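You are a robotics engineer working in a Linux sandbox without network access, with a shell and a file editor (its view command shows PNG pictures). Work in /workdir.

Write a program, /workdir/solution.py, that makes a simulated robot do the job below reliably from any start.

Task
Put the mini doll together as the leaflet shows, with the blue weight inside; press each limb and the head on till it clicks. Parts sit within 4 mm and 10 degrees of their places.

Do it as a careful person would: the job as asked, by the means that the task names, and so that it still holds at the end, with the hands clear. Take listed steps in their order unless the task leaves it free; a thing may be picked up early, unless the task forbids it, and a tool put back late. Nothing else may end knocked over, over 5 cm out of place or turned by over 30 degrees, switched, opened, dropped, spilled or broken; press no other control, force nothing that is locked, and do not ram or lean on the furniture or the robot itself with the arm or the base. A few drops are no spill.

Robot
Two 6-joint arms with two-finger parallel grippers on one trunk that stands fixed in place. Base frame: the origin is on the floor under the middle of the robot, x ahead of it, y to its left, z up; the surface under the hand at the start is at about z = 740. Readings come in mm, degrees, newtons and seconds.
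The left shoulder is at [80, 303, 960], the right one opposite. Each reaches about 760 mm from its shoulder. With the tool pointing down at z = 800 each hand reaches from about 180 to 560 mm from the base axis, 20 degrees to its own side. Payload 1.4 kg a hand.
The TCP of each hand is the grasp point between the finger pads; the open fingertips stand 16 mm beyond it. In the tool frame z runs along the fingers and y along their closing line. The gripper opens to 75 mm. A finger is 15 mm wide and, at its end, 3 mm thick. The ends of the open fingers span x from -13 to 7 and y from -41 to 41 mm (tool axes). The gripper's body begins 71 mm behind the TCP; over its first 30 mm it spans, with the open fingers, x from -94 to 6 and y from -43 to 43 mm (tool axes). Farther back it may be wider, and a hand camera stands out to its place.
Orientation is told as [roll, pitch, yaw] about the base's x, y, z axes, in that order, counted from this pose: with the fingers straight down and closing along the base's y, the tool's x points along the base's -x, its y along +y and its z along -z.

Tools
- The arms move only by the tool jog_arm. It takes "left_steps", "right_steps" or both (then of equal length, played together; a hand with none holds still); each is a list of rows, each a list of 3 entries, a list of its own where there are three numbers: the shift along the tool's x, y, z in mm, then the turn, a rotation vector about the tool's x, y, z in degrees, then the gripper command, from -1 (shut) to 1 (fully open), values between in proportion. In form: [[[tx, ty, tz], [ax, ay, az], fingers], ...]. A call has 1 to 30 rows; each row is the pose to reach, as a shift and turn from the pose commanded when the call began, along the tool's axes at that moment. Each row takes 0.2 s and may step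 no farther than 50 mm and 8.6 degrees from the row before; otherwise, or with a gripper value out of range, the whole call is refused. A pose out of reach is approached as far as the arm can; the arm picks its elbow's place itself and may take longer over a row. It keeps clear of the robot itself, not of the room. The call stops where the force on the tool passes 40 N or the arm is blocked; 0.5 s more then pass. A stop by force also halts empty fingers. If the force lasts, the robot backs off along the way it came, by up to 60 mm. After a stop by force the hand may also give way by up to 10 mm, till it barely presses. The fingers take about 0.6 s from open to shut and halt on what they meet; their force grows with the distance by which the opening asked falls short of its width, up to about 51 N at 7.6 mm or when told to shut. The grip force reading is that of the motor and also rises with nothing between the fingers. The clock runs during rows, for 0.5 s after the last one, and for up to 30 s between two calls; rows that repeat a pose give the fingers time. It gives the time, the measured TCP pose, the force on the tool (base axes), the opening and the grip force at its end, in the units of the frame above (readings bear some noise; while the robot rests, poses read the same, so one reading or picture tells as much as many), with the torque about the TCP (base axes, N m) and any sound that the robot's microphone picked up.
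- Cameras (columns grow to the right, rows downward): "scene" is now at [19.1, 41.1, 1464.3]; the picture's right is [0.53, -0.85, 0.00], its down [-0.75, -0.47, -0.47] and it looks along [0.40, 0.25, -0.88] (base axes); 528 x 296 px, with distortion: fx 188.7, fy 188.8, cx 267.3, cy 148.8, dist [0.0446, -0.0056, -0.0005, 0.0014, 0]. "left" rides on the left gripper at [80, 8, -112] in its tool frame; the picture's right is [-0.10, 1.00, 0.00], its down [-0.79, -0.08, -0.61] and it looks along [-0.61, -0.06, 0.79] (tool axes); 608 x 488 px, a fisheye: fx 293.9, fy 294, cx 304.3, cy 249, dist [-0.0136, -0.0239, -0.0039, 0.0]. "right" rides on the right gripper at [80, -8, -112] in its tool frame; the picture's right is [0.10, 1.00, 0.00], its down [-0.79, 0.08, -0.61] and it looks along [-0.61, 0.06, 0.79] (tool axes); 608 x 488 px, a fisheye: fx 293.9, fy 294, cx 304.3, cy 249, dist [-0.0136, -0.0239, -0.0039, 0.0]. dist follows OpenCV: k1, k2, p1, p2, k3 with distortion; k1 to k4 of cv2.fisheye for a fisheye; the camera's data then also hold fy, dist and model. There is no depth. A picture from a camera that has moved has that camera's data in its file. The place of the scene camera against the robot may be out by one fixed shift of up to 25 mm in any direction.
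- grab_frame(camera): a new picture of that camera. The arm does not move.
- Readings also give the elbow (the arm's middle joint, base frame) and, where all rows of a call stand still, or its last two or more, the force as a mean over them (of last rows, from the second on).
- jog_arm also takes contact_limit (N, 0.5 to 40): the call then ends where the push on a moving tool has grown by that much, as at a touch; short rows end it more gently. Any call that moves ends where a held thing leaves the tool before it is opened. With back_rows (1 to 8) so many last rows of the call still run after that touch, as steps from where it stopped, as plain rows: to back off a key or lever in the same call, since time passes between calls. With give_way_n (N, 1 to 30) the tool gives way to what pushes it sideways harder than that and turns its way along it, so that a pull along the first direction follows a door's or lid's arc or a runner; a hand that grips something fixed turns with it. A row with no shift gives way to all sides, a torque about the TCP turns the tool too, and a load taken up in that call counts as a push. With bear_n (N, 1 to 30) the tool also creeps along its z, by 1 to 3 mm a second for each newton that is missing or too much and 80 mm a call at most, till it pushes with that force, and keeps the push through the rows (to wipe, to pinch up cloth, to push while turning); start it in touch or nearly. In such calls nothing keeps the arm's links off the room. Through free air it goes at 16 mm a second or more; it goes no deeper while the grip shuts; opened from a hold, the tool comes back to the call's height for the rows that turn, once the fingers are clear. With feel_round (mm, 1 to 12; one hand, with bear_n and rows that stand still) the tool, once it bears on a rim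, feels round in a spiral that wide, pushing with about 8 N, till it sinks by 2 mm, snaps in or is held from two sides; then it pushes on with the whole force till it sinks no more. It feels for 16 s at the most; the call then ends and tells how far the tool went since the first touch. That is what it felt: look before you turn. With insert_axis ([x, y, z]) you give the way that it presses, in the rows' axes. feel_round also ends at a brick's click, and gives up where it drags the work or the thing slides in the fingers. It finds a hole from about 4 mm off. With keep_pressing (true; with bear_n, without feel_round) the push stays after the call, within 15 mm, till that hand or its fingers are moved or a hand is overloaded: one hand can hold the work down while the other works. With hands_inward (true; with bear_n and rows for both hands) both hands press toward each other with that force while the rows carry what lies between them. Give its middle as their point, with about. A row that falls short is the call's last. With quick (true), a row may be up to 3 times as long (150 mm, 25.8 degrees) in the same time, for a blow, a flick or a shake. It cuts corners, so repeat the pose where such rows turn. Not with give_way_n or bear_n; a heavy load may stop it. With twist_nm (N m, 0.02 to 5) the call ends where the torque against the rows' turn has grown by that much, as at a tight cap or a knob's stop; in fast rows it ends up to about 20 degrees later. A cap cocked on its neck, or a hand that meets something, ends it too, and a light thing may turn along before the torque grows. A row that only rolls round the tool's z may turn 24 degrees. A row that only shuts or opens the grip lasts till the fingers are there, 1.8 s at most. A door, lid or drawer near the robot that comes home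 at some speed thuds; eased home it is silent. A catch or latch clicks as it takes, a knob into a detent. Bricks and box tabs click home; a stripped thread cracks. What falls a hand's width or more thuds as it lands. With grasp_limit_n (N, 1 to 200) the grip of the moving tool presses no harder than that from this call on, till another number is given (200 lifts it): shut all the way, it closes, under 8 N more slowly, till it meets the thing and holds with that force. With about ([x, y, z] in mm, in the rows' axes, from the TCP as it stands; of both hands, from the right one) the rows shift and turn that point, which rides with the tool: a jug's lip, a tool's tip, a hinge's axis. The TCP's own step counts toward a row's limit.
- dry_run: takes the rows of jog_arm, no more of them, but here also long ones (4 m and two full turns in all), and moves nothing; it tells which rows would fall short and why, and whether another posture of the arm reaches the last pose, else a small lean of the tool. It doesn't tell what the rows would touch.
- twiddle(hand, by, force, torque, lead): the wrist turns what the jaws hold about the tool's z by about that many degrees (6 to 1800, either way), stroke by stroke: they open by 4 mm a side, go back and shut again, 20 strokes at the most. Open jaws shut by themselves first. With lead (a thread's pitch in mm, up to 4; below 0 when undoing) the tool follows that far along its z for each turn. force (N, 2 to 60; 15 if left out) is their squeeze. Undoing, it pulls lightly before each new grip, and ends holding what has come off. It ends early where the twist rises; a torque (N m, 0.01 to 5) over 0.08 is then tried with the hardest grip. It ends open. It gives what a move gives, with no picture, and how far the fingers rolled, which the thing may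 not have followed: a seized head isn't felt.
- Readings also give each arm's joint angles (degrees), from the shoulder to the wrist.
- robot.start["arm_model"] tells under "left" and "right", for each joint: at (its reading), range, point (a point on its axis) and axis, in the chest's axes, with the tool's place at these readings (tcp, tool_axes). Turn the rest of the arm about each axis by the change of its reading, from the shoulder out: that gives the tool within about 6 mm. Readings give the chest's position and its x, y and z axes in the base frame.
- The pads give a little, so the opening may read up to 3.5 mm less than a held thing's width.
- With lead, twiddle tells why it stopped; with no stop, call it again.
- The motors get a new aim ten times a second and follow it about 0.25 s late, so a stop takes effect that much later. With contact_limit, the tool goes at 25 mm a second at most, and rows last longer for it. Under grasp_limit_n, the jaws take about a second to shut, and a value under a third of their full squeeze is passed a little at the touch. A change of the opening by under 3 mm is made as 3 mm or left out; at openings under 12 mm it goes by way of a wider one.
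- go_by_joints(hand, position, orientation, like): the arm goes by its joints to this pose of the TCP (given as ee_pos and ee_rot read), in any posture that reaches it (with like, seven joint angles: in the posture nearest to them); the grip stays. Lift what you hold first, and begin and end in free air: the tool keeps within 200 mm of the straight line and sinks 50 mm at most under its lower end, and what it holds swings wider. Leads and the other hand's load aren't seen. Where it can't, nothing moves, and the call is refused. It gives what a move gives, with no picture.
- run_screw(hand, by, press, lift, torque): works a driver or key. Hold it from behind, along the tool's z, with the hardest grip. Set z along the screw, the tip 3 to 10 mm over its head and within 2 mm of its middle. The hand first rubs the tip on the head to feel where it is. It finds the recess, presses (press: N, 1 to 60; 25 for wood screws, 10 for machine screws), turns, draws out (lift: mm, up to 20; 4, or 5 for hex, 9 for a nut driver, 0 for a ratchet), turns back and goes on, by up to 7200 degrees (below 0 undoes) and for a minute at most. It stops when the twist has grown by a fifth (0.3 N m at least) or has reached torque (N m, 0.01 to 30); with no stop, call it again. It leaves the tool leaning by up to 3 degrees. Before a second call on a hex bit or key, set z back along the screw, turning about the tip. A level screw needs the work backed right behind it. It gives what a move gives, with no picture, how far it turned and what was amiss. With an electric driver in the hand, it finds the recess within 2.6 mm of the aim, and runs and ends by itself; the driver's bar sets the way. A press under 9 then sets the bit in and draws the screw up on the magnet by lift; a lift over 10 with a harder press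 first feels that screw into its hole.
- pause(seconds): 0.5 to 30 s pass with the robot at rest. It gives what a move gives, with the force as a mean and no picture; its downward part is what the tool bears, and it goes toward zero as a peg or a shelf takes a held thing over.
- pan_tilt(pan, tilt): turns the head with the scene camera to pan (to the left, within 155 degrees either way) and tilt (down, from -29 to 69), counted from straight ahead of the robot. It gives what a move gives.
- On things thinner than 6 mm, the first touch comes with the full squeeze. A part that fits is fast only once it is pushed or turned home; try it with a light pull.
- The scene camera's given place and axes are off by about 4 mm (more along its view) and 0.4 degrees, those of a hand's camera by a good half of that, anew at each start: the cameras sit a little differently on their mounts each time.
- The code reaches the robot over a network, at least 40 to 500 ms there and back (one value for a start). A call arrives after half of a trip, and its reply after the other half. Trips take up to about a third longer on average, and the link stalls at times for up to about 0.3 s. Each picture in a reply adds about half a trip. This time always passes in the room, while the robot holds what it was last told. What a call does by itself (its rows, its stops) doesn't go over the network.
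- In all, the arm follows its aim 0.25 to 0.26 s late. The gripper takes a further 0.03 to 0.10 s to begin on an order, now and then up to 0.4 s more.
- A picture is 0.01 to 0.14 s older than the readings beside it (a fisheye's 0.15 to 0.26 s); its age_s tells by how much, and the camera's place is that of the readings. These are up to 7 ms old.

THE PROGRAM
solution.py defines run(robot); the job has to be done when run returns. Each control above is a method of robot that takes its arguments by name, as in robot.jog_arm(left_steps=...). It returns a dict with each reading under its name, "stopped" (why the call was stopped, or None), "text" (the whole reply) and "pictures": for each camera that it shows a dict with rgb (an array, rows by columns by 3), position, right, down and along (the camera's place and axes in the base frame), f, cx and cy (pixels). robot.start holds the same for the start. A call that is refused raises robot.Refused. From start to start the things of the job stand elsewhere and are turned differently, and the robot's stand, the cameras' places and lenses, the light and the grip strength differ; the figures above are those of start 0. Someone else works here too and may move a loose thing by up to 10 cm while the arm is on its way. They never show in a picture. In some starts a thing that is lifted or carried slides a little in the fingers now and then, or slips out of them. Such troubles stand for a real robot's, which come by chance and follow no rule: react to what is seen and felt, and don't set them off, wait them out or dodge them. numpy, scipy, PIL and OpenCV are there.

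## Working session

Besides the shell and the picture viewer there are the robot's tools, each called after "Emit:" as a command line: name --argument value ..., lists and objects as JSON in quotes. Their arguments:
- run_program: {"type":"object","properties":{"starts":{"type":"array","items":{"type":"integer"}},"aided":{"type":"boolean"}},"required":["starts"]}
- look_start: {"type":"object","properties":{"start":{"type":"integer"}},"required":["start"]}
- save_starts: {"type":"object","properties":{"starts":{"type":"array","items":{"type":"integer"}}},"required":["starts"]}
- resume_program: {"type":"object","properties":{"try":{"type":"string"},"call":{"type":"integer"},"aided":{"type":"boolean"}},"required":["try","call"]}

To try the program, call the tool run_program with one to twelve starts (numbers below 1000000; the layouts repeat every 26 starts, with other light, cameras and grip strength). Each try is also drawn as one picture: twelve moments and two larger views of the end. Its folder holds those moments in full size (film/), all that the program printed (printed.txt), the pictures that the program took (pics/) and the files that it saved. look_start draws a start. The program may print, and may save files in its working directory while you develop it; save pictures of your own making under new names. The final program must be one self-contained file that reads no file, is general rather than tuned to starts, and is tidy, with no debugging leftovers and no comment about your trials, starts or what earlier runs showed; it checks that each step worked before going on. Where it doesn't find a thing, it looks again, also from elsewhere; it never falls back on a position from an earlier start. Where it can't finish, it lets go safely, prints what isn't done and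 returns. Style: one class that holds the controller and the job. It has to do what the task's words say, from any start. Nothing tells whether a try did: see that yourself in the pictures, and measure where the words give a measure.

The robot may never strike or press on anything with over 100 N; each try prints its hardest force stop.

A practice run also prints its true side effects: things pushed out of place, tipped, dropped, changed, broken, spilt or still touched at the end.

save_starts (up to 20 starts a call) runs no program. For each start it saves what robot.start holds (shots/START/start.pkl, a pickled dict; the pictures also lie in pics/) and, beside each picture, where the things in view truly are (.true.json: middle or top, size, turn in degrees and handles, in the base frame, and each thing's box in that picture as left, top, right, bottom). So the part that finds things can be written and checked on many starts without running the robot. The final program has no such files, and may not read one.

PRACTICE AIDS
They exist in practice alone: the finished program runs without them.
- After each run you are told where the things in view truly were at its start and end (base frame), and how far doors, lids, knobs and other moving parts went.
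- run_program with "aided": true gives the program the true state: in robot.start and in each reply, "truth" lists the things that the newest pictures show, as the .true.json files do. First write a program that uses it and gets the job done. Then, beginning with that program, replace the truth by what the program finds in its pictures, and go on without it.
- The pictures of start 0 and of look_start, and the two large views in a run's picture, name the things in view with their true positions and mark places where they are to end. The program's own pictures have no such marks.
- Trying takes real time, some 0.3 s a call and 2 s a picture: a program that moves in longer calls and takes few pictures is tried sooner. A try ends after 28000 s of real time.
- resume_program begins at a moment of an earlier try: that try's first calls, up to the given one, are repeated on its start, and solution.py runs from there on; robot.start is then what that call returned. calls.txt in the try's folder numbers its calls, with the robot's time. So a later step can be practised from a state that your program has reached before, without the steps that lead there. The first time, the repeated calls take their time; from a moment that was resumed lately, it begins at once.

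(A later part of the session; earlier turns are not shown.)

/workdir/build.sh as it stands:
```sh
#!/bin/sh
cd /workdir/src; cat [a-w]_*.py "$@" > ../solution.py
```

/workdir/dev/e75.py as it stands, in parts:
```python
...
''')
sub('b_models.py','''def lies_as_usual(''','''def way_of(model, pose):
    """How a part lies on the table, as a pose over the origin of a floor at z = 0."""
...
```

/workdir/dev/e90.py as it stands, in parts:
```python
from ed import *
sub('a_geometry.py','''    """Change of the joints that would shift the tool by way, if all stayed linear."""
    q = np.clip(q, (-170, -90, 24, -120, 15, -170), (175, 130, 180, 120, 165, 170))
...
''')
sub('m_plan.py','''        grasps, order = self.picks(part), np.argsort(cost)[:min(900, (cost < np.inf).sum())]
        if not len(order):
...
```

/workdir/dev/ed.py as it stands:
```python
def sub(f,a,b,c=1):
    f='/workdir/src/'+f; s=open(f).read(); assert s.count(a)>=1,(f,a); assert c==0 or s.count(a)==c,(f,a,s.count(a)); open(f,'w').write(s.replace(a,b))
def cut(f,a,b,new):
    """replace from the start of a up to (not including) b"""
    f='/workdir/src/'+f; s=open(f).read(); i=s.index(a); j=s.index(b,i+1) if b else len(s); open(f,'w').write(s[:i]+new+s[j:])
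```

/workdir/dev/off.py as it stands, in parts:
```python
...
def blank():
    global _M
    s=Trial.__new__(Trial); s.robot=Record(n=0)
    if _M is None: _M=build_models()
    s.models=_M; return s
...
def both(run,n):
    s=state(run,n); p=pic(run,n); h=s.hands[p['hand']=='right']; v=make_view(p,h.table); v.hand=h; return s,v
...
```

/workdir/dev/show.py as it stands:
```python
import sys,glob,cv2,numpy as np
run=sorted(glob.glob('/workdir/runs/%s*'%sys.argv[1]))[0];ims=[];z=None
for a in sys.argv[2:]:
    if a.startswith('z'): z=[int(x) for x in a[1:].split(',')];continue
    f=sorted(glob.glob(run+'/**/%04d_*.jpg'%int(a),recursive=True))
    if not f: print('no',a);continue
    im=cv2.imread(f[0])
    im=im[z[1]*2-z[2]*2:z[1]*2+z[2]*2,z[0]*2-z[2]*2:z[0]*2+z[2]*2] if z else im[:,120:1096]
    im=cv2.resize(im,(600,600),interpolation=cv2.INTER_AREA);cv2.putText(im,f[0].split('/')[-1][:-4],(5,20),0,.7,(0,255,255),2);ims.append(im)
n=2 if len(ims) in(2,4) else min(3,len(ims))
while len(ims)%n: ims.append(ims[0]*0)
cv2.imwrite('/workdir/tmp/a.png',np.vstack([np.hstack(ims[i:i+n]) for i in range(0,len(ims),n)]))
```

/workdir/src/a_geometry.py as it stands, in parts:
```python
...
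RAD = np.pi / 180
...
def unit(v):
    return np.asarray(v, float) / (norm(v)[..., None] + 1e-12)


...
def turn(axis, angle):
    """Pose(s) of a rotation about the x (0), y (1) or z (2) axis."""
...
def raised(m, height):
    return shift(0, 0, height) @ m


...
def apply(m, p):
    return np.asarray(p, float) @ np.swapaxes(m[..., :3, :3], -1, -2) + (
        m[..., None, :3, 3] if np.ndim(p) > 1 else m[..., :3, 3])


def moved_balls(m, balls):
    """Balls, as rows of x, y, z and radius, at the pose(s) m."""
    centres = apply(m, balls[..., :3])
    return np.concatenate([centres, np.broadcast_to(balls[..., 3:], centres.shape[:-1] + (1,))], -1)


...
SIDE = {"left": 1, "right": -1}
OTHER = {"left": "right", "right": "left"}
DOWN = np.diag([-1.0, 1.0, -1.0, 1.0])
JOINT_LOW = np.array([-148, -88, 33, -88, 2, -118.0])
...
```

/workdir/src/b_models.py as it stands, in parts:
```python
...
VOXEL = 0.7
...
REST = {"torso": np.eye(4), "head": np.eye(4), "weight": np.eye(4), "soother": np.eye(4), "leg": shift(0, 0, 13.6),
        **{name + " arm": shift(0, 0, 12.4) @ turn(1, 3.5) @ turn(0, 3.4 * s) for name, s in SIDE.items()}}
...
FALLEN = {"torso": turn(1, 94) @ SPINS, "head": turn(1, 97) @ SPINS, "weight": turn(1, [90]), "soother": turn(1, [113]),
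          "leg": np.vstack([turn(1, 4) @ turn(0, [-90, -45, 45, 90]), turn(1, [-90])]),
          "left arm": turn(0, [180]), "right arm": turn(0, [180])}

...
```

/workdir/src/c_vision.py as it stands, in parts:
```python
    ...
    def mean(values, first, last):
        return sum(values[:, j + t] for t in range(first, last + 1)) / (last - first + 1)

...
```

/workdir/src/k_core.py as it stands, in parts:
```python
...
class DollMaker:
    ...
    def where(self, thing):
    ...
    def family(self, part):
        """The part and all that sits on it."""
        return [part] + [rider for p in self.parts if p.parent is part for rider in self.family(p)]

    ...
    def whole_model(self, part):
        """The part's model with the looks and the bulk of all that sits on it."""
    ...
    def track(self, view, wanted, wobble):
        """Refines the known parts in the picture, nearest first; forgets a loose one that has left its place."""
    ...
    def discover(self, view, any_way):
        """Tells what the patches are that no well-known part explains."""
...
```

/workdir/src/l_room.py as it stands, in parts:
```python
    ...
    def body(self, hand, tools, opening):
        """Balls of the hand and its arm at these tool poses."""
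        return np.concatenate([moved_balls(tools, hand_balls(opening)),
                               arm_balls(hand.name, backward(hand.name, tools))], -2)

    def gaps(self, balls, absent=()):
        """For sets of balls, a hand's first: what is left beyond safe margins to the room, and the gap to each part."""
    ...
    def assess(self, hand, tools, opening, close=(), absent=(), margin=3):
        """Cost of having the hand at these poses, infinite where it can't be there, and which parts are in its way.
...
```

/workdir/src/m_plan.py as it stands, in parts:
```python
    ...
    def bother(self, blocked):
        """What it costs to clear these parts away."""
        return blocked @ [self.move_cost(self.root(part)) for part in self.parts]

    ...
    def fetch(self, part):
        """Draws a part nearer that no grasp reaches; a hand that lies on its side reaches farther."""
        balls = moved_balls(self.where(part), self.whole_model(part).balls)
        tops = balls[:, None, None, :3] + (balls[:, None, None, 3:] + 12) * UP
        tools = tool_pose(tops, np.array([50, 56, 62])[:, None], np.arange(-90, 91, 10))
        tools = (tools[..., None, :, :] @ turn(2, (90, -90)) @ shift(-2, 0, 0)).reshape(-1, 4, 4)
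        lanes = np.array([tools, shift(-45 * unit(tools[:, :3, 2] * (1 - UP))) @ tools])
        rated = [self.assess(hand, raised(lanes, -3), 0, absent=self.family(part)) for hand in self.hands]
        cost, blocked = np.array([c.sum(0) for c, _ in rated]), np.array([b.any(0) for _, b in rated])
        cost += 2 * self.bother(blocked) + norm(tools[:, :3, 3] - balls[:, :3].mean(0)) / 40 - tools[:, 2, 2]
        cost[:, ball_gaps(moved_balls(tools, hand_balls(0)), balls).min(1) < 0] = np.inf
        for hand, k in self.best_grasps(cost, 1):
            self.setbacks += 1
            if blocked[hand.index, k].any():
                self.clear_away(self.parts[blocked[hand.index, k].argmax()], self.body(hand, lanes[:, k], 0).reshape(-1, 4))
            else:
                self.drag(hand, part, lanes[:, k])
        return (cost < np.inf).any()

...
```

```bash
cd /workdir/dev; export OMP_NUM_THREADS=1 OPENBLAS_NUM_THREADS=1; cat > st.py <<'E'
from off import *
s=blank()
for kind in ('left arm','leg','soother','head','torso'):
    m=s.models[kind]; pts=np.argwhere(m.voxels>0)*VOXEL+m.corner+VOXEL/2; com=pts.mean(0)
    # descend support function from random directions
    rng=np.random.default_rng(0); U=unit(rng.normal(size=(600,3))); H=m.hull-com
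    for it in range(400):
        d=U@H.T; w=np.exp(-(d-d.min(1,keepdims=True))/0.05); w/=w.sum(1,keepdims=True); g=w@H
        g-=U*(g*U).sum(1,keepdims=True); U=unit(U+g*0.002*(1-it/420))
    cl=[]
    for u in U:
        for c in cl:
            if c[0]@u>np.cos(10*RAD): c[1]+=1;break
        else: cl.append([u,1])
    print(kind,com)
    for u,n in sorted(cl,key=lambda c:-c[1])[:8]: print('  up',u,n/6,'h %.1f'%-(H@u).min(), 'nearest known %.0f'%(np.arccos(np.clip(np.r_[FALLEN[kind][:,2,:3]@u,REST[kind][2,:3]@u].max(),-1,1))/RAD))
E
python3 st.py; python3 show.py 062_start147 80 85 95 119
```

```text
left arm [ 23.87 -11.12   0.41]
  up [-0.06 -0.02 -1.  ] 44.166666666666664 h 10.3 nearest known 4
  up [-0.06  0.05  1.  ] 43.833333333333336 h 10.2 nearest known 1
  up [0.77 0.62 0.18] 2.1666666666666665 h 18.3 nearest known 80
  up [ 0.77  0.6  -0.2 ] 1.5 h 18.4 nearest known 79
  up [-0.86 -0.15 -0.48] 1.1666666666666667 h 15.2 nearest known 61
  up [ 0.48  0.37 -0.8 ] 0.6666666666666666 h 16.4 nearest known 37
  up [ 0.72  0.56 -0.42] 0.6666666666666666 h 18.1 nearest known 65
  up [-0.55 -0.03  0.83] 0.6666666666666666 h 13.0 nearest known 30
leg [34.14 -0.01 -0.67]
  up [-0.1   0.98  0.16] 31.333333333333332 h 12.5 nearest known 9
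  up [-0.08 -0.95  0.32] 23.5 h 12.6 nearest known 18
  up [-0.04  0.74  0.67] 8.0 h 12.8 nearest known 3
  up [-0.05 -0.82  0.57] 6.333333333333333 h 12.8 nearest known 10
  up [-0.09 -1.   -0.02] 4.666666666666667 h 12.7 nearest known 2
  up [-0.02 -0.5   0.86] 2.5 h 13.0 nearest known 15
  up [-0.01 -0.02  1.  ] 2.3333333333333335 h 13.3 nearest known 1
  up [-0.07  0.91  0.41] 2.3333333333333335 h 12.6 nearest known 20
soother [0.03 0.03 5.48]
  up [-0. -0.  1.] 27.666666666666668 h 5.5 nearest known 0
  up [-0. -0. -1.] 5.666666666666667 h 9.5 nearest known 67
  up [-0.23 -0.89 -0.39] 5.0 h 8.4 nearest known 69
  up [-0.82 -0.41 -0.39] 4.666666666666667 h 8.4 nearest known 24
  up [-0.88  0.25 -0.39] 4.666666666666667 h 8.4 nearest known 15
  up [ 0.01  0.92 -0.39] 4.5 h 8.4 nearest known 82
  up [-0.92 -0.1  -0.39] 4.333333333333333 h 8.4 nearest known 6
  up [ 0.74  0.54 -0.39] 4.0 h 8.4 nearest known 113
head [ 1.77 -0.01 32.97]
  up [-0.44  0.9   0.07] 26.833333333333332 h 27.2 nearest known 11
  up [-0.44 -0.9   0.07] 25.0 h 27.2 nearest known 11
  up [0.52 0.8  0.29] 16.833333333333332 h 27.6 nearest known 24
  up [ 0.52 -0.8   0.29] 13.166666666666666 h 27.6 nearest known 24
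  up [-0.  0.  1.] 5.5 h 33.0 nearest known 0
  up [ 0.41 -0.91 -0.12] 1.5 h 28.4 nearest known 6
  up [ 0.85 -0.42  0.33] 1.3333333333333333 h 29.0 nearest known 26
  up [-0.66  0.75 -0.03] 0.8333333333333334 h 28.0 nearest known 7
torso [ 0.7  -0.   42.99]
  up [-0.99  0.   -0.17] 35.5 h 26.6 nearest known 6
  up [ 0.99 -0.1  -0.08] 34.333333333333336 h 25.3 nearest known 6
  up [ 0.99  0.07 -0.08] 7.0 h 25.2 nearest known 4
  up [-0.  0.  1.] 6.5 h 41.0 nearest known 0
  up [-0.08  0.99  0.14] 5.0 h 32.2 nearest known 13
  up [-0.08 -0.99  0.14] 4.833333333333333 h 32.1 nearest known 13
  up [-0.46  0.89  0.02] 2.6666666666666665 h 33.2 nearest known 6
  up [-0.46 -0.89  0.02] 2.3333333333333335 h 33.2 nearest known 6
```

```bash
cd /workdir/dev; export OMP_NUM_THREADS=1 OPENBLAS_NUM_THREADS=1; grep -n "" /workdir/runs/062_start147/dbg/log.txt | sed -n 1,60p | cut -c1-170; ls /workdir/runs/062_start147/ ; cat lost.py; cat fall.py | head -60
```

```text
1:#10 FOUND torso [570. 310. 740.   0.   0.  78.] merit 0.85
2:#10 FOUND weight [732. 132. 740.   0.  -0.  -0.] merit 0.80
3:#10 look left True torso:0.90/253/2
4:#13 FOUND head [ 567. -198.  740.   -0.    0.  119.] merit 0.96
5:#13 FOUND right arm [559.  65. 752.  -6.  -0.  95.] merit 0.87
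6:#13 FOUND leg [ 500.  165.  754.   -0.   -0. -175.] merit 0.90
7:#13 FOUND leg [591. -71. 754.   0.   0. 179.] merit 0.85
8:#13 look left True torso:0.91/282/0 head:0.98/90/0 leg:0.97/124/0 leg:0.97/96/0 right:0.94/90/0
9:#16 FOUND soother [698.  44. 740.  -0.  -0.   0.] merit 0.91
10:#16 look left True torso:0.90/271/0 leg:0.99/129/0 leg:0.97/108/0 right:0.96/111/0 sooth:0.98/17/0
11:#19 FOUND left arm [ 712. -108.  752.    5.   -0.  -98.] merit 0.79
12:#19 look left True torso:0.88/297/0 head:0.99/128/0 weigh:0.97/105/2 leg:0.98/129/1 lefta:0.92/113/0 right:0.95/137/0 sooth:0.96/38/0
13:#22 look left True torso:0.92/341/0 leg:0.98/153/0 right:0.93/117/0
14:#26 look right True 
15:#29 look right True head:0.94/86/0 weigh:0.99/75/0 leg:0.98/98/0 leg:0.99/94/0 right:0.93/102/0
16:#32 look right True head:0.99/128/0 leg:0.98/108/5
17:#35 look right True head:0.98/149/0 leg:0.97/138/6 leg:0.99/130/3 lefta:0.97/103/0 right:0.92/142/0
18:#39 look right True head:0.99/139/0 leg:0.98/127/0
19:#44 look right True lefta:0.90/295/2
20:#47 look right True lefta:0.89/331/2
21:#49 FORGET left arm
22:#52 FETCH left arm [ 706.03 -110.52  752.35    5.52    0.24  -98.97] True
23:#54 FORGET head
24:#54 FOUND left arm [ 695. -109.  752.    6.   -2. -118.] merit 0.95
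25:#54 FOUND head [ 537. -209.  740.    0.   -0.  118.] merit 0.95
26:#54 look right True head:0.98/246/0 leg:0.98/221/2 lefta:0.96/184/0
27:#59 look right True head:0.99/263/0 weigh:0.99/124/0 leg:1.00/127/0 lefta:0.97/188/0 sooth:0.96/37/0
28:#62 look right True head:0.96/291/0 weigh:0.98/49/0 leg:0.95/139/0 leg:1.00/181/0 lefta:0.95/153/0 right:0.93/144/0 sooth:0.96/28/0
29:#64 look right True head:1.00/106/1 leg:0.98/336/2 lefta:0.91/272/0
30:#66 look right True torso:0.77/208/7 weigh:0.98/154/0 lefta:0.93/275/0 right:0.90/136/0 sooth:0.95/38/0
31:#66 MOVED [-10.27   1.3    0.01   0.06  -3.11 -18.68]
32:#70 look right True weigh:0.98/171/0 lefta:0.93/274/0 sooth:0.93/46/0
33:#73 look right True weigh:0.98/177/0 lefta:0.93/300/1 sooth:0.92/44/0
34:#75 FORGET left arm
35:#77 FETCH left arm [ 695.76 -109.22  752.35    5.58   -2.86 -117.65] True
36:#80 look right True head:0.98/212/0 weigh:0.98/123/1 leg:1.00/124/0 sooth:0.91/51/0
37:#85 look right True head:0.96/174/0 leg:0.98/314/1
38:#88 look right True head:0.98/173/0 leg:0.98/313/1
39:#92 look right True head:0.97/260/0 weigh:0.99/128/0 leg:1.00/145/0 sooth:0.90/53/0
40:#95 look right True head:0.97/188/0 leg:0.99/177/0 sooth:0.96/44/0
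41:#99 look right True 
42:#103 look right True 
43:#105 look right True 
44:#109 look left True weigh:0.98/149/0 leg:1.00/147/3 leg:0.96/208/0 right:0.89/186/0 sooth:0.91/54/0
45:#115 look right True head:0.99/216/0
46:#119 look right True head:0.97/224/1 weigh:0.99/112/0 leg:1.03/55/0 sooth:0.94/37/0
47:#123 look left True torso:0.83/104/0 leg:0.98/294/1 leg:0.93/193/0 right:0.93/214/0
48:#126 look left True torso:0.90/610/0 leg:0.98/319/1 !leg:0.95/17/0 right:0.88/181/0 sooth:0.94/33/0
49:#128 look left True torso:0.91/573/0 head:0.85/114/2 !weigh:0.98/19/0 leg:0.98/309/0 leg:0.97/36/0 right:0.92/200/0
50:#131 look left True torso:0.87/453/2 head:0.99/110/2 weigh:0.95/167/0 !leg:1.02/23/0 right:0.95/213/0 sooth:0.95/67/0
51:#133 look left True weigh:0.93/247/3 sooth:0.86/64/0
52:#136 look left True torso:0.88/455/1 head:1.01/109/0 weigh:0.94/173/0 leg:1.04/34/0 right:1.00/207/0 sooth:0.96/70/0
53:#142 look right True torso:0.89/250/0 weigh:0.98/141/0 leg:0.96/181/0 right:0.94/196/3 sooth:0.90/54/0
54:#145 look right True torso:0.94/340/1 head:0.98/186/2 weigh:0.95/109/0 leg:1.02/53/2 leg:0.97/205/1 right:0.95/191/0 sooth:0.92/56/0
55:#147 look right True torso:0.85/240/0 head:0.98/174/0 weigh:0.97/21/0 leg:0.98/157/1 leg:0.98/137/1 right:0.92/33/0 sooth:0.92/30/0
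56:#150 look right True head:0.98/137/3 leg:0.98/105/0 leg:0.99/135/1
57:#153 look right True 
58:#156 look right True torso:0.91/334/2 head:0.97/206/0 weigh:0.98/164/0 leg:0.98/245/1 right:0.85/47/0 sooth:0.94/67/0
59:#158 look right True torso:0.78/224/0 weigh:0.98/175/0 leg:0.86/182/0 right:0.88/208/3 sooth:0.93/48/0
60:#160 look right True torso:0.76/207/2 weigh:0.97/212/3 sooth:0.88/64/0
calls.txt
dbg
film
film.png
pics
printed.txt
solution.py
"""recognition of dropped parts: lost.py [kinds]"""
from off import *
import re,time
def cases():
    out=[]
    for d in sorted(glob.glob('/workdir/runs/046*')):
        run=d.split('/')[-1]+'/'; run=run[:-1]; lying={}; last=None; idx={'head':1,'torso':0,'weight':2,'leg':3,'left arm':5,'soother':7}
        lines=open(d+'/printed.txt').read().split('\n'); init=None
        for i,l in enumerate(lines):
            m=re.match(r'#(\d+) (\w+) (.*)',l)
            if not m: continue
            n,w,r=int(m[1]),m[2],m[3]
            if w=='picked':
                lying.pop(pk,None)
            if w=='PICK': pk=r.split(' at ')[0].split(' ',1)[1]
            if w=='DROPPED':
                k=r.rsplit(' ',1)[0]; T=[eval(x.split('TRUTH')[1]) for x in lines[i:i+12] if 'TRUTH' in x][:2][-1]
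                T=T[-1 if (k=='left arm' or (k=='leg' and d.endswith('start1'))) else 0]
                if T['centre'][2]>700: lying[k]=(T,n)
            if w=='look':
                for k,(T,n0) in lying.items(): out.append((run,n,idx[k],T,n0))
    return out
def exact(run): return run
def one(c,dry=False):
    import gc; gc.collect()
    try: return one_(c,dry)
    except Exception as e: print('EXC',c[:3],repr(e))
def one_(c,dry):
    run,n,k,T,n0=c
    import off
    off.rundir=lambda r:'/workdir/runs/'+r
    s,v=both(run,n); p=s.parts[k]; h=v.hand; h.view=v
    P=apply(inverse(s.camera(h)),np.array(T['centre'],float)); uv=project(v,P)
    if norm(P)>330 or norm(P)<135 or not in_picture(v,uv,p.model.radius*294/norm(P)*.9+5): return
    if s.carried(): return
    probe=P+np.array([[0,0,0],[1,0,0],[-1,0,0],[0,1,0],[0,-1,0],[.7,.7,0],[-.7,.7,0]])*p.model.radius*.8
    if (cast_on_hulls(s.surroundings(v,p).hulls,unit(probe))<norm(P)).any(): return
    if dry: return (c,)
    p.pose=None; p.parent=None; p.last_seen=shift(T['centre'])
    for q in s.parts: q.fit=None; q.last_seen=q.last_seen if q.pose is None else None
    s.say=lambda *a:None; t=time.time(); s.track(v,(),12); s.discover(v,False); t=time.time()-t
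    if p.pose is None: return c,None,norm(P),t
    return c,(s.where(p),p.fit.merit,p.fit.match,norm(apply(s.where(p),p.model.middle)-T['centre'])),norm(P),t
def truth_tilt(kind,P):
    return np.arccos(P[2,2])/RAD
if __name__=='__main__':
    from multiprocessing import Pool
    C=[c for c in cases() if len(sys.argv)<2 or KINDS[c[2]].split()[-1] in sys.argv[1].split(',')]
    f='/workdir/tmp/lost_sel.pkl'
    if not os.path.exists(f):
        G={}
        for c in cases():
            if one(c,True): G.setdefault((c[2],c[0],c[4]),[]).append(c[:3])
        pickle.dump({x for g in G.values() for x in (g if len(g)<6 else [g[int(i)] for i in np.linspace(0,len(g)-1,5)])},open(f,'wb'))
    sel=pickle.load(open(f,'rb')); C=[c for c in C if c[:3] in sel]; print(len(C),flush=True)
    R=[r for r in multiprocessing.get_context('spawn').Pool(2).map(one,C,1) if r]
    G={}
    for r in R: G.setdefault((r[0][2],r[0][0],r[0][4]),[]).append(r)
    for key in sorted(G):
        g=G[key]; print(KINDS[key[0]],key[1][4:],key[2],'t%d:'%g[0][0][3]['tilt'],end=' ')
        for c,r,d,t in g[:8]:
            if r is None: print('#%d/%d --'%(c[1],d),end='; '); continue
            u=r[0][2,:3]; k=KINDS[key[0]]
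            a='%d'%(np.arctan2(u[1],u[2])/RAD) if k[-3:] in('leg','arm') else '%d'%(np.arccos(u[2])/RAD)+('' if k in ROUND else ',%d'%azimuth(u))
            print('#%d/%d <%s> %.2f%s'%(c[1],d,a,r[1],' FAR' if r[3]>22 else ''),end='; ')
        print()
    print('found',np.mean([r[1] is not None for r in R]),len(R),'time',np.mean([r[3] for r in R]))
from fake import *
import fake
CASES={'weight':(2,turn(1,90)),'leg':(3,turn(0,90)),'leg45':(3,turn(0,45)),'arm':(5,turn(0,180)),'head':(1,turn(1,97)@turn(2,60)),'torso':(0,turn(1,-94)),'soother':(7,turn(1,113))}
class Fallen(Fake):
    def setup(s,n,seed=0):
        super().setup(n,seed); k,R=CASES[CASE[0]]; p=s.parts[k]; m=apply(p.pose,p.model.middle)
        P=turn(2,s.random.uniform(0,360)+n*50)@R; P=shift(*(m-apply(P,p.model.middle))[:2],TABLE-apply(P,p.model.hull)[:,2].min())@P; p.pose=P
    def put_on_table(s,part):
        P=s.where(part); Q=P@inverse(REST[part.kind]); a=np.arccos(min(Q[2,2],1))/RAD
        if a>1: s.log[-1]+='(tip%d)'%a
        if a<SETTLES[part.kind]+1: part.pose=shift(P[0,3],P[1,3],TABLE)@turn(2,np.arctan2(Q[1,0]-Q[0,1],Q[0,0]+Q[1,1])/RAD)@REST[part.kind]
    def forget(s,part): pass
    def find_in_place(s,hand,part): pass
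fake.Fake=Fallen; CASE=[None]
def j(a):
    CASE[0]=a[0]; import io,contextlib; f=io.StringIO()
    with contextlib.redirect_stdout(f): s=job(a[1])
    key={'arm':'larm','leg45':'leg'}.get(a[0],a[0]); print(a[0],f.getvalue().split('|')[0],*[l for l in s.log if key in l or 'SETB' in l],flush=True)
from multiprocessing import Pool
Pool(2).map(j,[(c,n) for c in sys.argv[1].split(',') for n in map(int,sys.argv[2:])],1)
```

View /workdir/tmp/a.png

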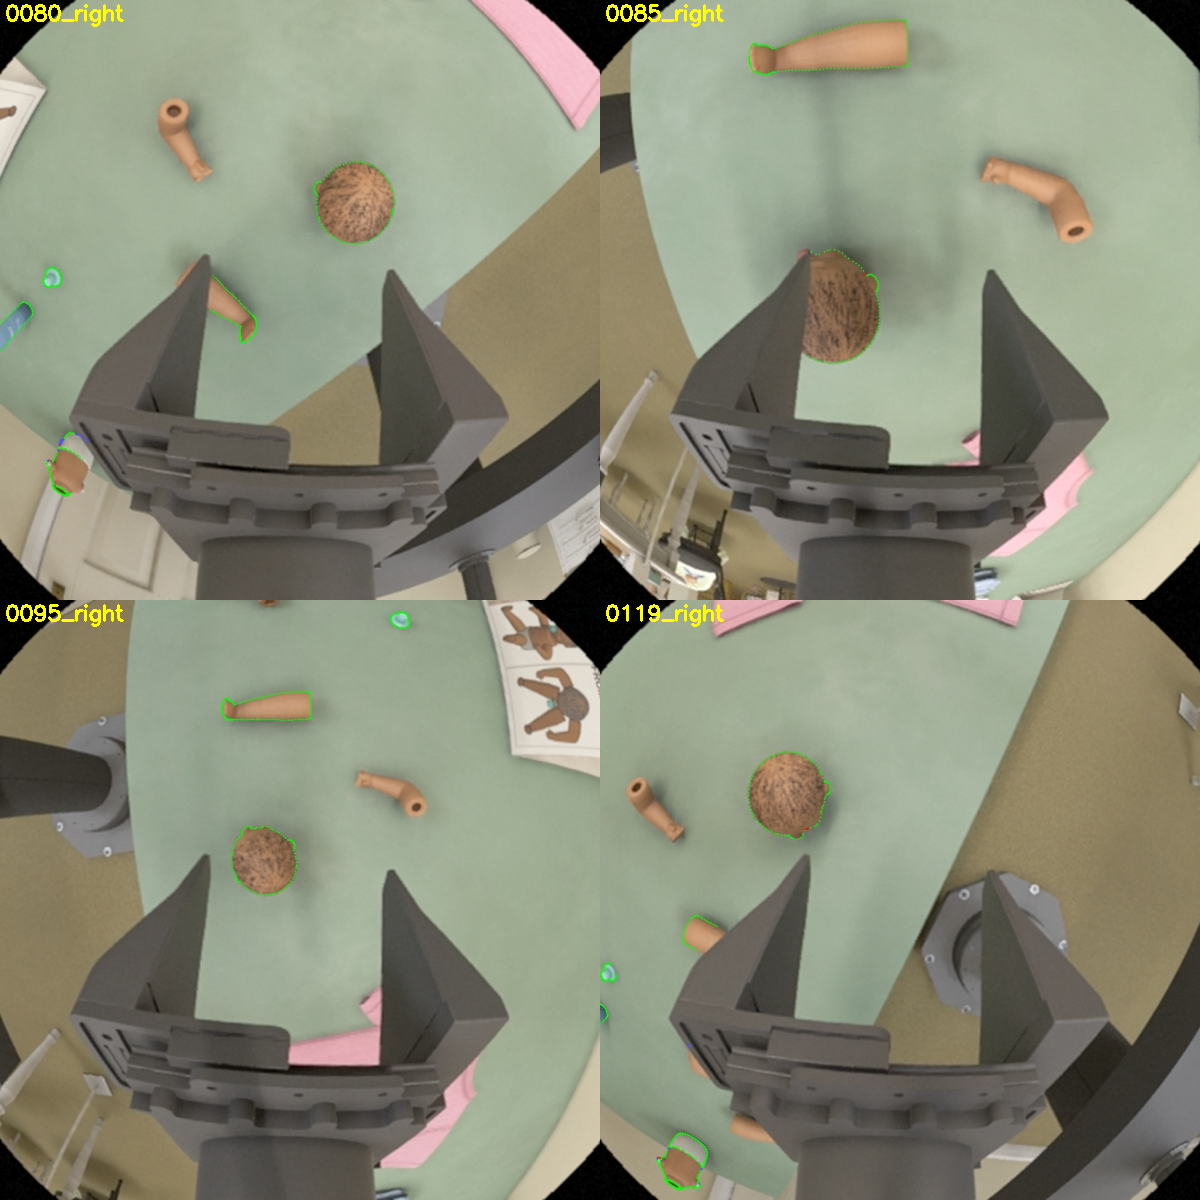

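```bash
cd /workdir/dev; export OMP_NUM_THREADS=1 OPENBLAS_NUM_THREADS=1; cat > e91.py <<'E'
from ed import *
sub('b_models.py','''          "left arm": turn(0, [180]), "right arm": turn(0, [180])}''','''          **{name + " arm": turn(1, [180, 65, 90, 115, -90]) @ turn(2, s * np.array([0, -7, -7, -7, -39]))
             for name, s in SIDE.items()}}''')
E
python3 e91.py; cat > t80.py <<'E'
from off import *
import time
for n in (80,85,88,92,95,119):
    s,v=both('062_start147',n); v.hand.view=v; p=s.parts[5]
    for q in s.parts: q.fit=None
    s.say=lambda *a:None; t=time.time(); s.track(v,(),12); s.discover(v,False)
    print(n, p.pose is not None and (s.where(p)[2,:3],apply(s.where(p),p.model.middle),p.fit.merit,p.fit.match), time.time()-t)
E
python3 t80.py; cat fake.py
```

```text
80 (array([-0.84, -0.12, -0.53]), array([ 658.87, -152.67,  758.42]), np.float64(0.9114510006581458), np.float64(0.9710819979707734)) 0.64652419090271
85 (array([-0.84, -0.12, -0.53]), array([ 658.72, -152.25,  758.19]), np.float64(0.8999268926443055), np.float64(0.9279212036603153)) 0.5495247840881348
88 (array([-0.84, -0.13, -0.53]), array([ 658.99, -152.37,  758.04]), np.float64(0.9023078015864127), np.float64(0.9409660242656561)) 0.5527381896972656
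92 (array([-0.84, -0.11, -0.53]), array([ 658.97, -152.34,  758.39]), np.float64(0.9227156757909557), np.float64(0.9801751173316496)) 0.658477783203125
95 (array([-0.84, -0.12, -0.52]), array([ 658.74, -152.39,  758.41]), np.float64(0.9242531495804852), np.float64(0.97514211281008)) 0.9551980495452881
119 (array([-0.83, -0.13, -0.54]), array([ 659.8 , -152.85,  757.85]), np.float64(0.9197431385507294), np.float64(0.9777701756215852)) 0.9739611148834229
from off import *
import time,traceback
class Fake(DollMaker):
    def setup(s,n,seed=0):
        s.room,poses=pickle.load(open('/workdir/tmp/room%d.pkl'%n,'rb')); s.log=[]; s.n=n; s.film=[]; s.random=np.random.default_rng(seed); s.calls=0; s.looks=0
        T=truth(n); d=np.median([min((p[:3,3]-P[:3,3] for k,P in T),key=norm) for p in poses if p is not None],0)*(1,1,0)
        for p,P in zip(s.parts,poses):
            if P is None: P=shift(d)@max((Q for k,Q in T if k==p.kind),key=lambda Q:min(norm(Q[:3,3]+d-x[:3,3]) for x in poses if x is not None))
            P=shift(P[0,3],P[1,3],TABLE)@turn(2,azimuth(P[:3,0]))@REST[p.kind]; s.assume(p,None,P,1,1)
        for h in s.hands: h.q=s.joints_for(h,s.home(h)); h.command=forward(h.name,h.q); h.parked=True; h.adrift=False; h.band*=0; h.view=Record(focal=np.array([294., 294]), centre=np.array([304., 246]), lens=[0, -.0039, -.0239, -.0136, 1], green=np.zeros((488, 608)))
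    def survey(s): pass
    def refresh_map(s): pass
    def put_on_table(s,part):
        P=s.where(part)
        if (P@inverse(REST[part.kind]))[2,2]>.9: part.pose=shift(P[0,3],P[1,3],TABLE)@turn(2,azimuth(P[:3,0]))@REST[part.kind]
    def look(s,hand,*w,**k):
        s.looks+=1
        for p in s.parts: p.fit=Record(good=True)
        return True
    def follow(s,hand,path,learn=True,extra=0):
        s.calls+=1; m=joint_margin(path).min()
        if m<0: s.log.append('LIMIT%.0f'%m)
        hand.q=path[-1].copy(); hand.command=forward(hand.name,hand.q); hand.opening=hand.asked or hand.opening; return True
    def play(s,plans,**o): s.clicked=True; return True
    def watch(s,plan,t=0):
        s.looks+=2
        pass
    def strain(s,*a): return np.zeros(6)
    def set_grip(s,hand,o,*a,**k): hand.opening=o or max(hand.asked-26,8); hand.asked=o; return True
    def shot(s): s.film.append(([(p.kind,moved_balls(s.where(p),p.model.balls)) for p in s.known()],[s.body(h,s.where(h),h.opening) for h in s.hands],s.log[-1]))
    def pick(s,hand,part,grasp):
        s.log.append('%s:%s(%d)'%(hand.name[0].upper(),part.kind.replace('left ','l').replace('right ','r'),round(float(tilt_of(s.where(part)@grasp))))); super().pick(hand,part,grasp); s.shot()
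    def put_down(s,hand,part,st):
        s.log[-1]+='>%d,%d,%d'%(st[0,3],st[1,3],azimuth(st[:3,0])); super().put_down(hand,part,st); s.shot()
    def engage(s,plan):
        super().engage(plan); s.log[-1]+='*%d%s'%(tilt_of(s.where(plan.hand)),'' if len(plan.watchers)>1 else ' NOOBS'); s.shot()
        g=ball_gaps(*[s.body(h,s.where(h),h.opening) for h in s.hands]).min()
        if g<10: s.log.append('ARMS%.0f'%g)
    def hold(s,plan):
        super().hold(plan)
        if plan.part is s.soother:
            t=inverse(s.where(s.torso))@s.where(plan.holder)
            s.log.append('HOLD(tilt%d head%d apart%.0f)'%(tilt_of(t),azimuth(t[:3,1])-90,ball_gaps(s.body(plan.holder,s.where(plan.holder),56),s.body(plan.hand,s.aimed(plan,0),10)).min()))
    def route(s,hand,goal):
        path=super().route(hand,goal); c=s.clearance(hand,path).min()
        if c<3:
            cs=s.clearance(hand,path); k=cs.argmin(); b=s.body(hand,forward(hand.name,path[k]),hand.opening if s.held(hand) else hand.asked); room,parts=s.gaps(b,s.family(s.held(hand)) if s.held(hand) else ()); o=s.other(hand)
            s.log.append('CLOSE%.0f[%s %d/%d room%.0f %s%.0f arms%.0f]'%(c,hand.name[0],k,len(path),room,s.parts[parts.argmin()].kind,parts.min(),ball_gaps(b,s.body(o,s.where(o),o.opening)).min()))
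        return path
def draw(s):
    ims=[]
    for parts,hands,name in s.film:
        r=s.room; im=cv2.resize(np.dstack([(r.tall<0)*155,(r.edge>0)*60+r.flat*30,r.flat*(r.edge<=0)*100]).astype(np.uint8)[10:95,45:145],None,fx=4,fy=4,interpolation=0)
        def circ(b,c,t): 
            for x,y,z,q in b: cv2.circle(im,(int((y+455)*.4),int((x+5)*.4)),int(q*.4),c,t)
        for k,b in parts: circ(b,{'weight':(255,100,0),'soother':(255,255,0),'torso':(255,255,255),'head':(50,80,160)}.get(k,(120,160,255)),-1)
        for b in hands: circ(b[::2],(160,160,160),1)
        ims.append(im[::-1,::-1].copy())
    sheet(ims,[f[2] for f in s.film],n=5)
def job(n,seed=0,show=False):
    s=maker(survey_replies(0)[0],Fake); s.setup(n,seed); t=time.time()
    try:
        for i in range(24):
            if not s.jobs: break
            plan=s.prepare()
            if plan:
                s.assemble(plan)
                for p in s.parts: p.moves=0
    except Setback as e:
        s.log.append('SETBACK %s'%e)
        if show: traceback.print_exc()
    print('%2d %3.0fs moves %d left %d |'%(n,time.time()-t,sum('>' in l for l in s.log),len(s.jobs)),' '.join(s.log),flush=True)
    if show: draw(s); print(s.calls,s.looks)
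    return s
def j2(n): job(n%26,n//26)
if __name__=='__main__':
    if len(sys.argv)==2: job(int(sys.argv[1])%26,int(sys.argv[1])//26,True)
    else:
        from multiprocessing import Pool
        Pool(2).map(j2,[int(a) for a in sys.argv[1:]] or range(26),1)
```

```bash
cd /workdir/dev; export OMP_NUM_THREADS=1 OPENBLAS_NUM_THREADS=1; python3 - <<'E'
from ed import *
sub('b_models.py','[180, 65, 90, 115, -90]','[180, 58, 90, 122, -90]')
s=open('fall.py').read()
s=s.replace("'arm':(5,turn(0,180)),","'arm':(5,turn(0,180)),'arm2':(5,turn(1,122)@turn(2,-8)),'arm3':(5,turn(1,58)@turn(2,-3)),'arm4':(5,turn(1,-90)@turn(2,-39)),").replace("{'arm':'larm',","{'arm':'larm','arm2':'larm','arm3':'larm','arm4':'larm',")
open('fall.py','w').write(s)
E
time timeout 560 python3 fall.py arm2,arm3,arm4 0 3 9 17 2>&1 | cut -c1-260
```

```text
arm2  0  31s moves 3 left 0  R:larm(48)>342,-239,150(tip35) R:larm(48)*44
arm2  3  44s moves 6 left 0  R:larm(16)>399,-6,-56(tip79) R:larm(24)>388,-8,-177 R:larm(48)*44
arm2  9  23s moves 4 left 0  R:larm(48)>560,-272,-110(tip83) R:larm(48)*43(tip1)
arm2 17  20s moves 5 left 0  R:larm(48)>483,-272,-74(tip118) R:larm(52)>468,-305,105(tip31) R:larm(48)*44(tip1)
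arm3  0  32s moves 3 left 0  R:larm(40)>329,105,-44 R:larm(48)*44
arm3  3  43s moves 5 left 0  R:larm(8)>395,-85,-63(tip12) R:larm(48)*44
arm3  9  33s moves 8 left 0  L:larm(52)>494,150,-102(tip50) L:larm(16)>528,127,76 L:larm(48)*44
arm3 17  16s moves 3 left 0  R:larm(48)>501,-321,89(tip50) R:larm(48)*44
arm4  0  20s moves 2 left 0  L:larm(24)>603,50,169(tip80) R:larm(48)*44
arm4  3  37s moves 5 left 0  R:larm(32)>436,-98,-88(tip71) R:larm(48)*44(tip1)*44
arm4  9  27s moves 5 left 0  R:larm(32)>480,-234,-122(tip80) R:larm(48)*45(tip2)*44
arm4 17  12s moves 3 left 3  SETBACK no way to move the left arm
real	2m53.010s
user	5m31.372s
sys	0m0.633s
```

```bash
cd /workdir/dev; export OMP_NUM_THREADS=1 OPENBLAS_NUM_THREADS=1; python3 - <<'E'
from ed import *
cut('m_plan.py','        rated = [self.assess(hand, raised(lanes, -3)','        cost += 2 * self.bother(blocked) + norm','''        cost = np.array([self.assess(hand, raised(lanes, -3), 0, absent=family)[0].sum(0) for hand in self.hands])
        blocked = np.array([(self.gaps(self.body(hand, raised(lanes, -25), 0), family)[1] < 7).any(0)
                            for hand in self.hands])
''')
sub('m_plan.py','''        balls = moved_balls(self.where(part), self.whole_model(part).balls)
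        tops =''','''        balls, family = moved_balls(self.where(part), self.whole_model(part).balls), self.family(part)
        tops =''')
sub('a_geometry.py','''OTHER = {"left": "right", "right": "left"}
''','')
E
grep -n OTHER ../src/*.py fake.py off.py; time timeout 570 python3 fake.py 2>&1 | cut -c1-24,25-330 | awk '{print $1,$2,$4,$6, ($0 ~ /SETBACK|CLOSE|LIMIT|ARMS|NOOBS/ ? $0 : "")}' | cut -c1-330
```

```text
0 28s 3 0 
1 28s 4 0 
2 30s 6 0 
3 38s 4 0  3  38s moves 4 left 0 | L:torso(24)>448,135,-175 L:weight(16)*16 L:leg(0)>354,155,-126 R:leg(48)*48 L:leg(24)>287,-138,34 L:leg(44)*44 CLOSE2[r 5/8 room34 weight39 arms12] R:larm(48)*44 L:rarm(24)>380,-27,166 L:rarm(48)*44 R:head(40)*39 R:soother(-24) HOLD(tilt55 head-239 apart69)*66
4 21s 2 0 
5 25s 4 0 
6 34s 4 0 
7 29s 5 0 
8 27s 4 0 
9 25s 4 0 
10 24s 3 0 
11 20s 2 0 
13 24s 5 0 
12 29s 3 0 12  29s moves 3 left 0 | L:torso(24)>469,134,-164 L:weight(24)*24 R:leg(44)*44 CLOSE2[l 9/11 room97 weight39 arms12] L:leg(44)*44 CLOSE2[r 10/12 room60 weight39 arms12] L:rarm(24)>551,208,121 L:rarm(48)*44 L:larm(32)>455,-52,-67 R:larm(48)*44 L:head(24)*23 R:soother(-24) HOLD(tilt56 head89 apart87)*65
14 28s 6 0 
15 28s 5 0 
17 14s 3 0 
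16 24s 3 0 16  24s moves 3 left 0 | L:torso(24)>485,163,176 L:weight(16)*16 R:leg(48)*47 L:leg(48)*48 L:rarm(48) CLOSE2[l 11/13 room2 right arm69 arms519] CLOSE2[l 0/9 room2 torso63 arms518]*44 L:larm(48)>427,-31,-124 R:larm(48)*44 R:head(24)>413,-78,33 L:head(16)*15 R:soother(-24) HOLD(tilt43 head-255 apart82)*66
18 25s 5 0 
19 24s 4 0 
20 22s 2 0 20  22s moves 2 left 0 | L:torso(24)>453,204,178 L:weight(16)*15 R:leg(48)*47 L:leg(44)*43 R:larm(48)*44 L:rarm(48)*44 L:head(32)>502,27,-104 L:head(16)*16 R:soother(-24) CLOSE2[l 12/14 room122 head33 arms52] HOLD(tilt31 head-255 apart70)*65
21 22s 4 0 
22 26s 4 0 
23 33s 4 0 23  33s moves 4 left 0 | L:torso(24)>466,17,-157 L:weight(-16)*-16 R:leg(48)*47 L:leg(16)>302,384,-104 L:leg(48)*48 L:larm(40) CLOSE0[l 13/14 room0 left arm69 arms529]>282,269,-77 CLOSE0[l 0/10 room0 right arm50 arms529] R:larm(48)*44 L:rarm(8)>280,469,-90 L:rarm(48)*44 L:head(24)*23 R:soother(-24) HOLD(tilt56 head89 
24 21s 2 0 
25 18s 2 0 
real	5m38.138s
user	11m1.084s
sys	0m1.379s
```

```bash
cd /workdir; rm -rf old/src_3011; cp -r src old/src_3011; ./build.sh x_dev.py; df -h /workdir | tail -1
```

```text
/dev/vda        252G   16G   66G  20% /
```

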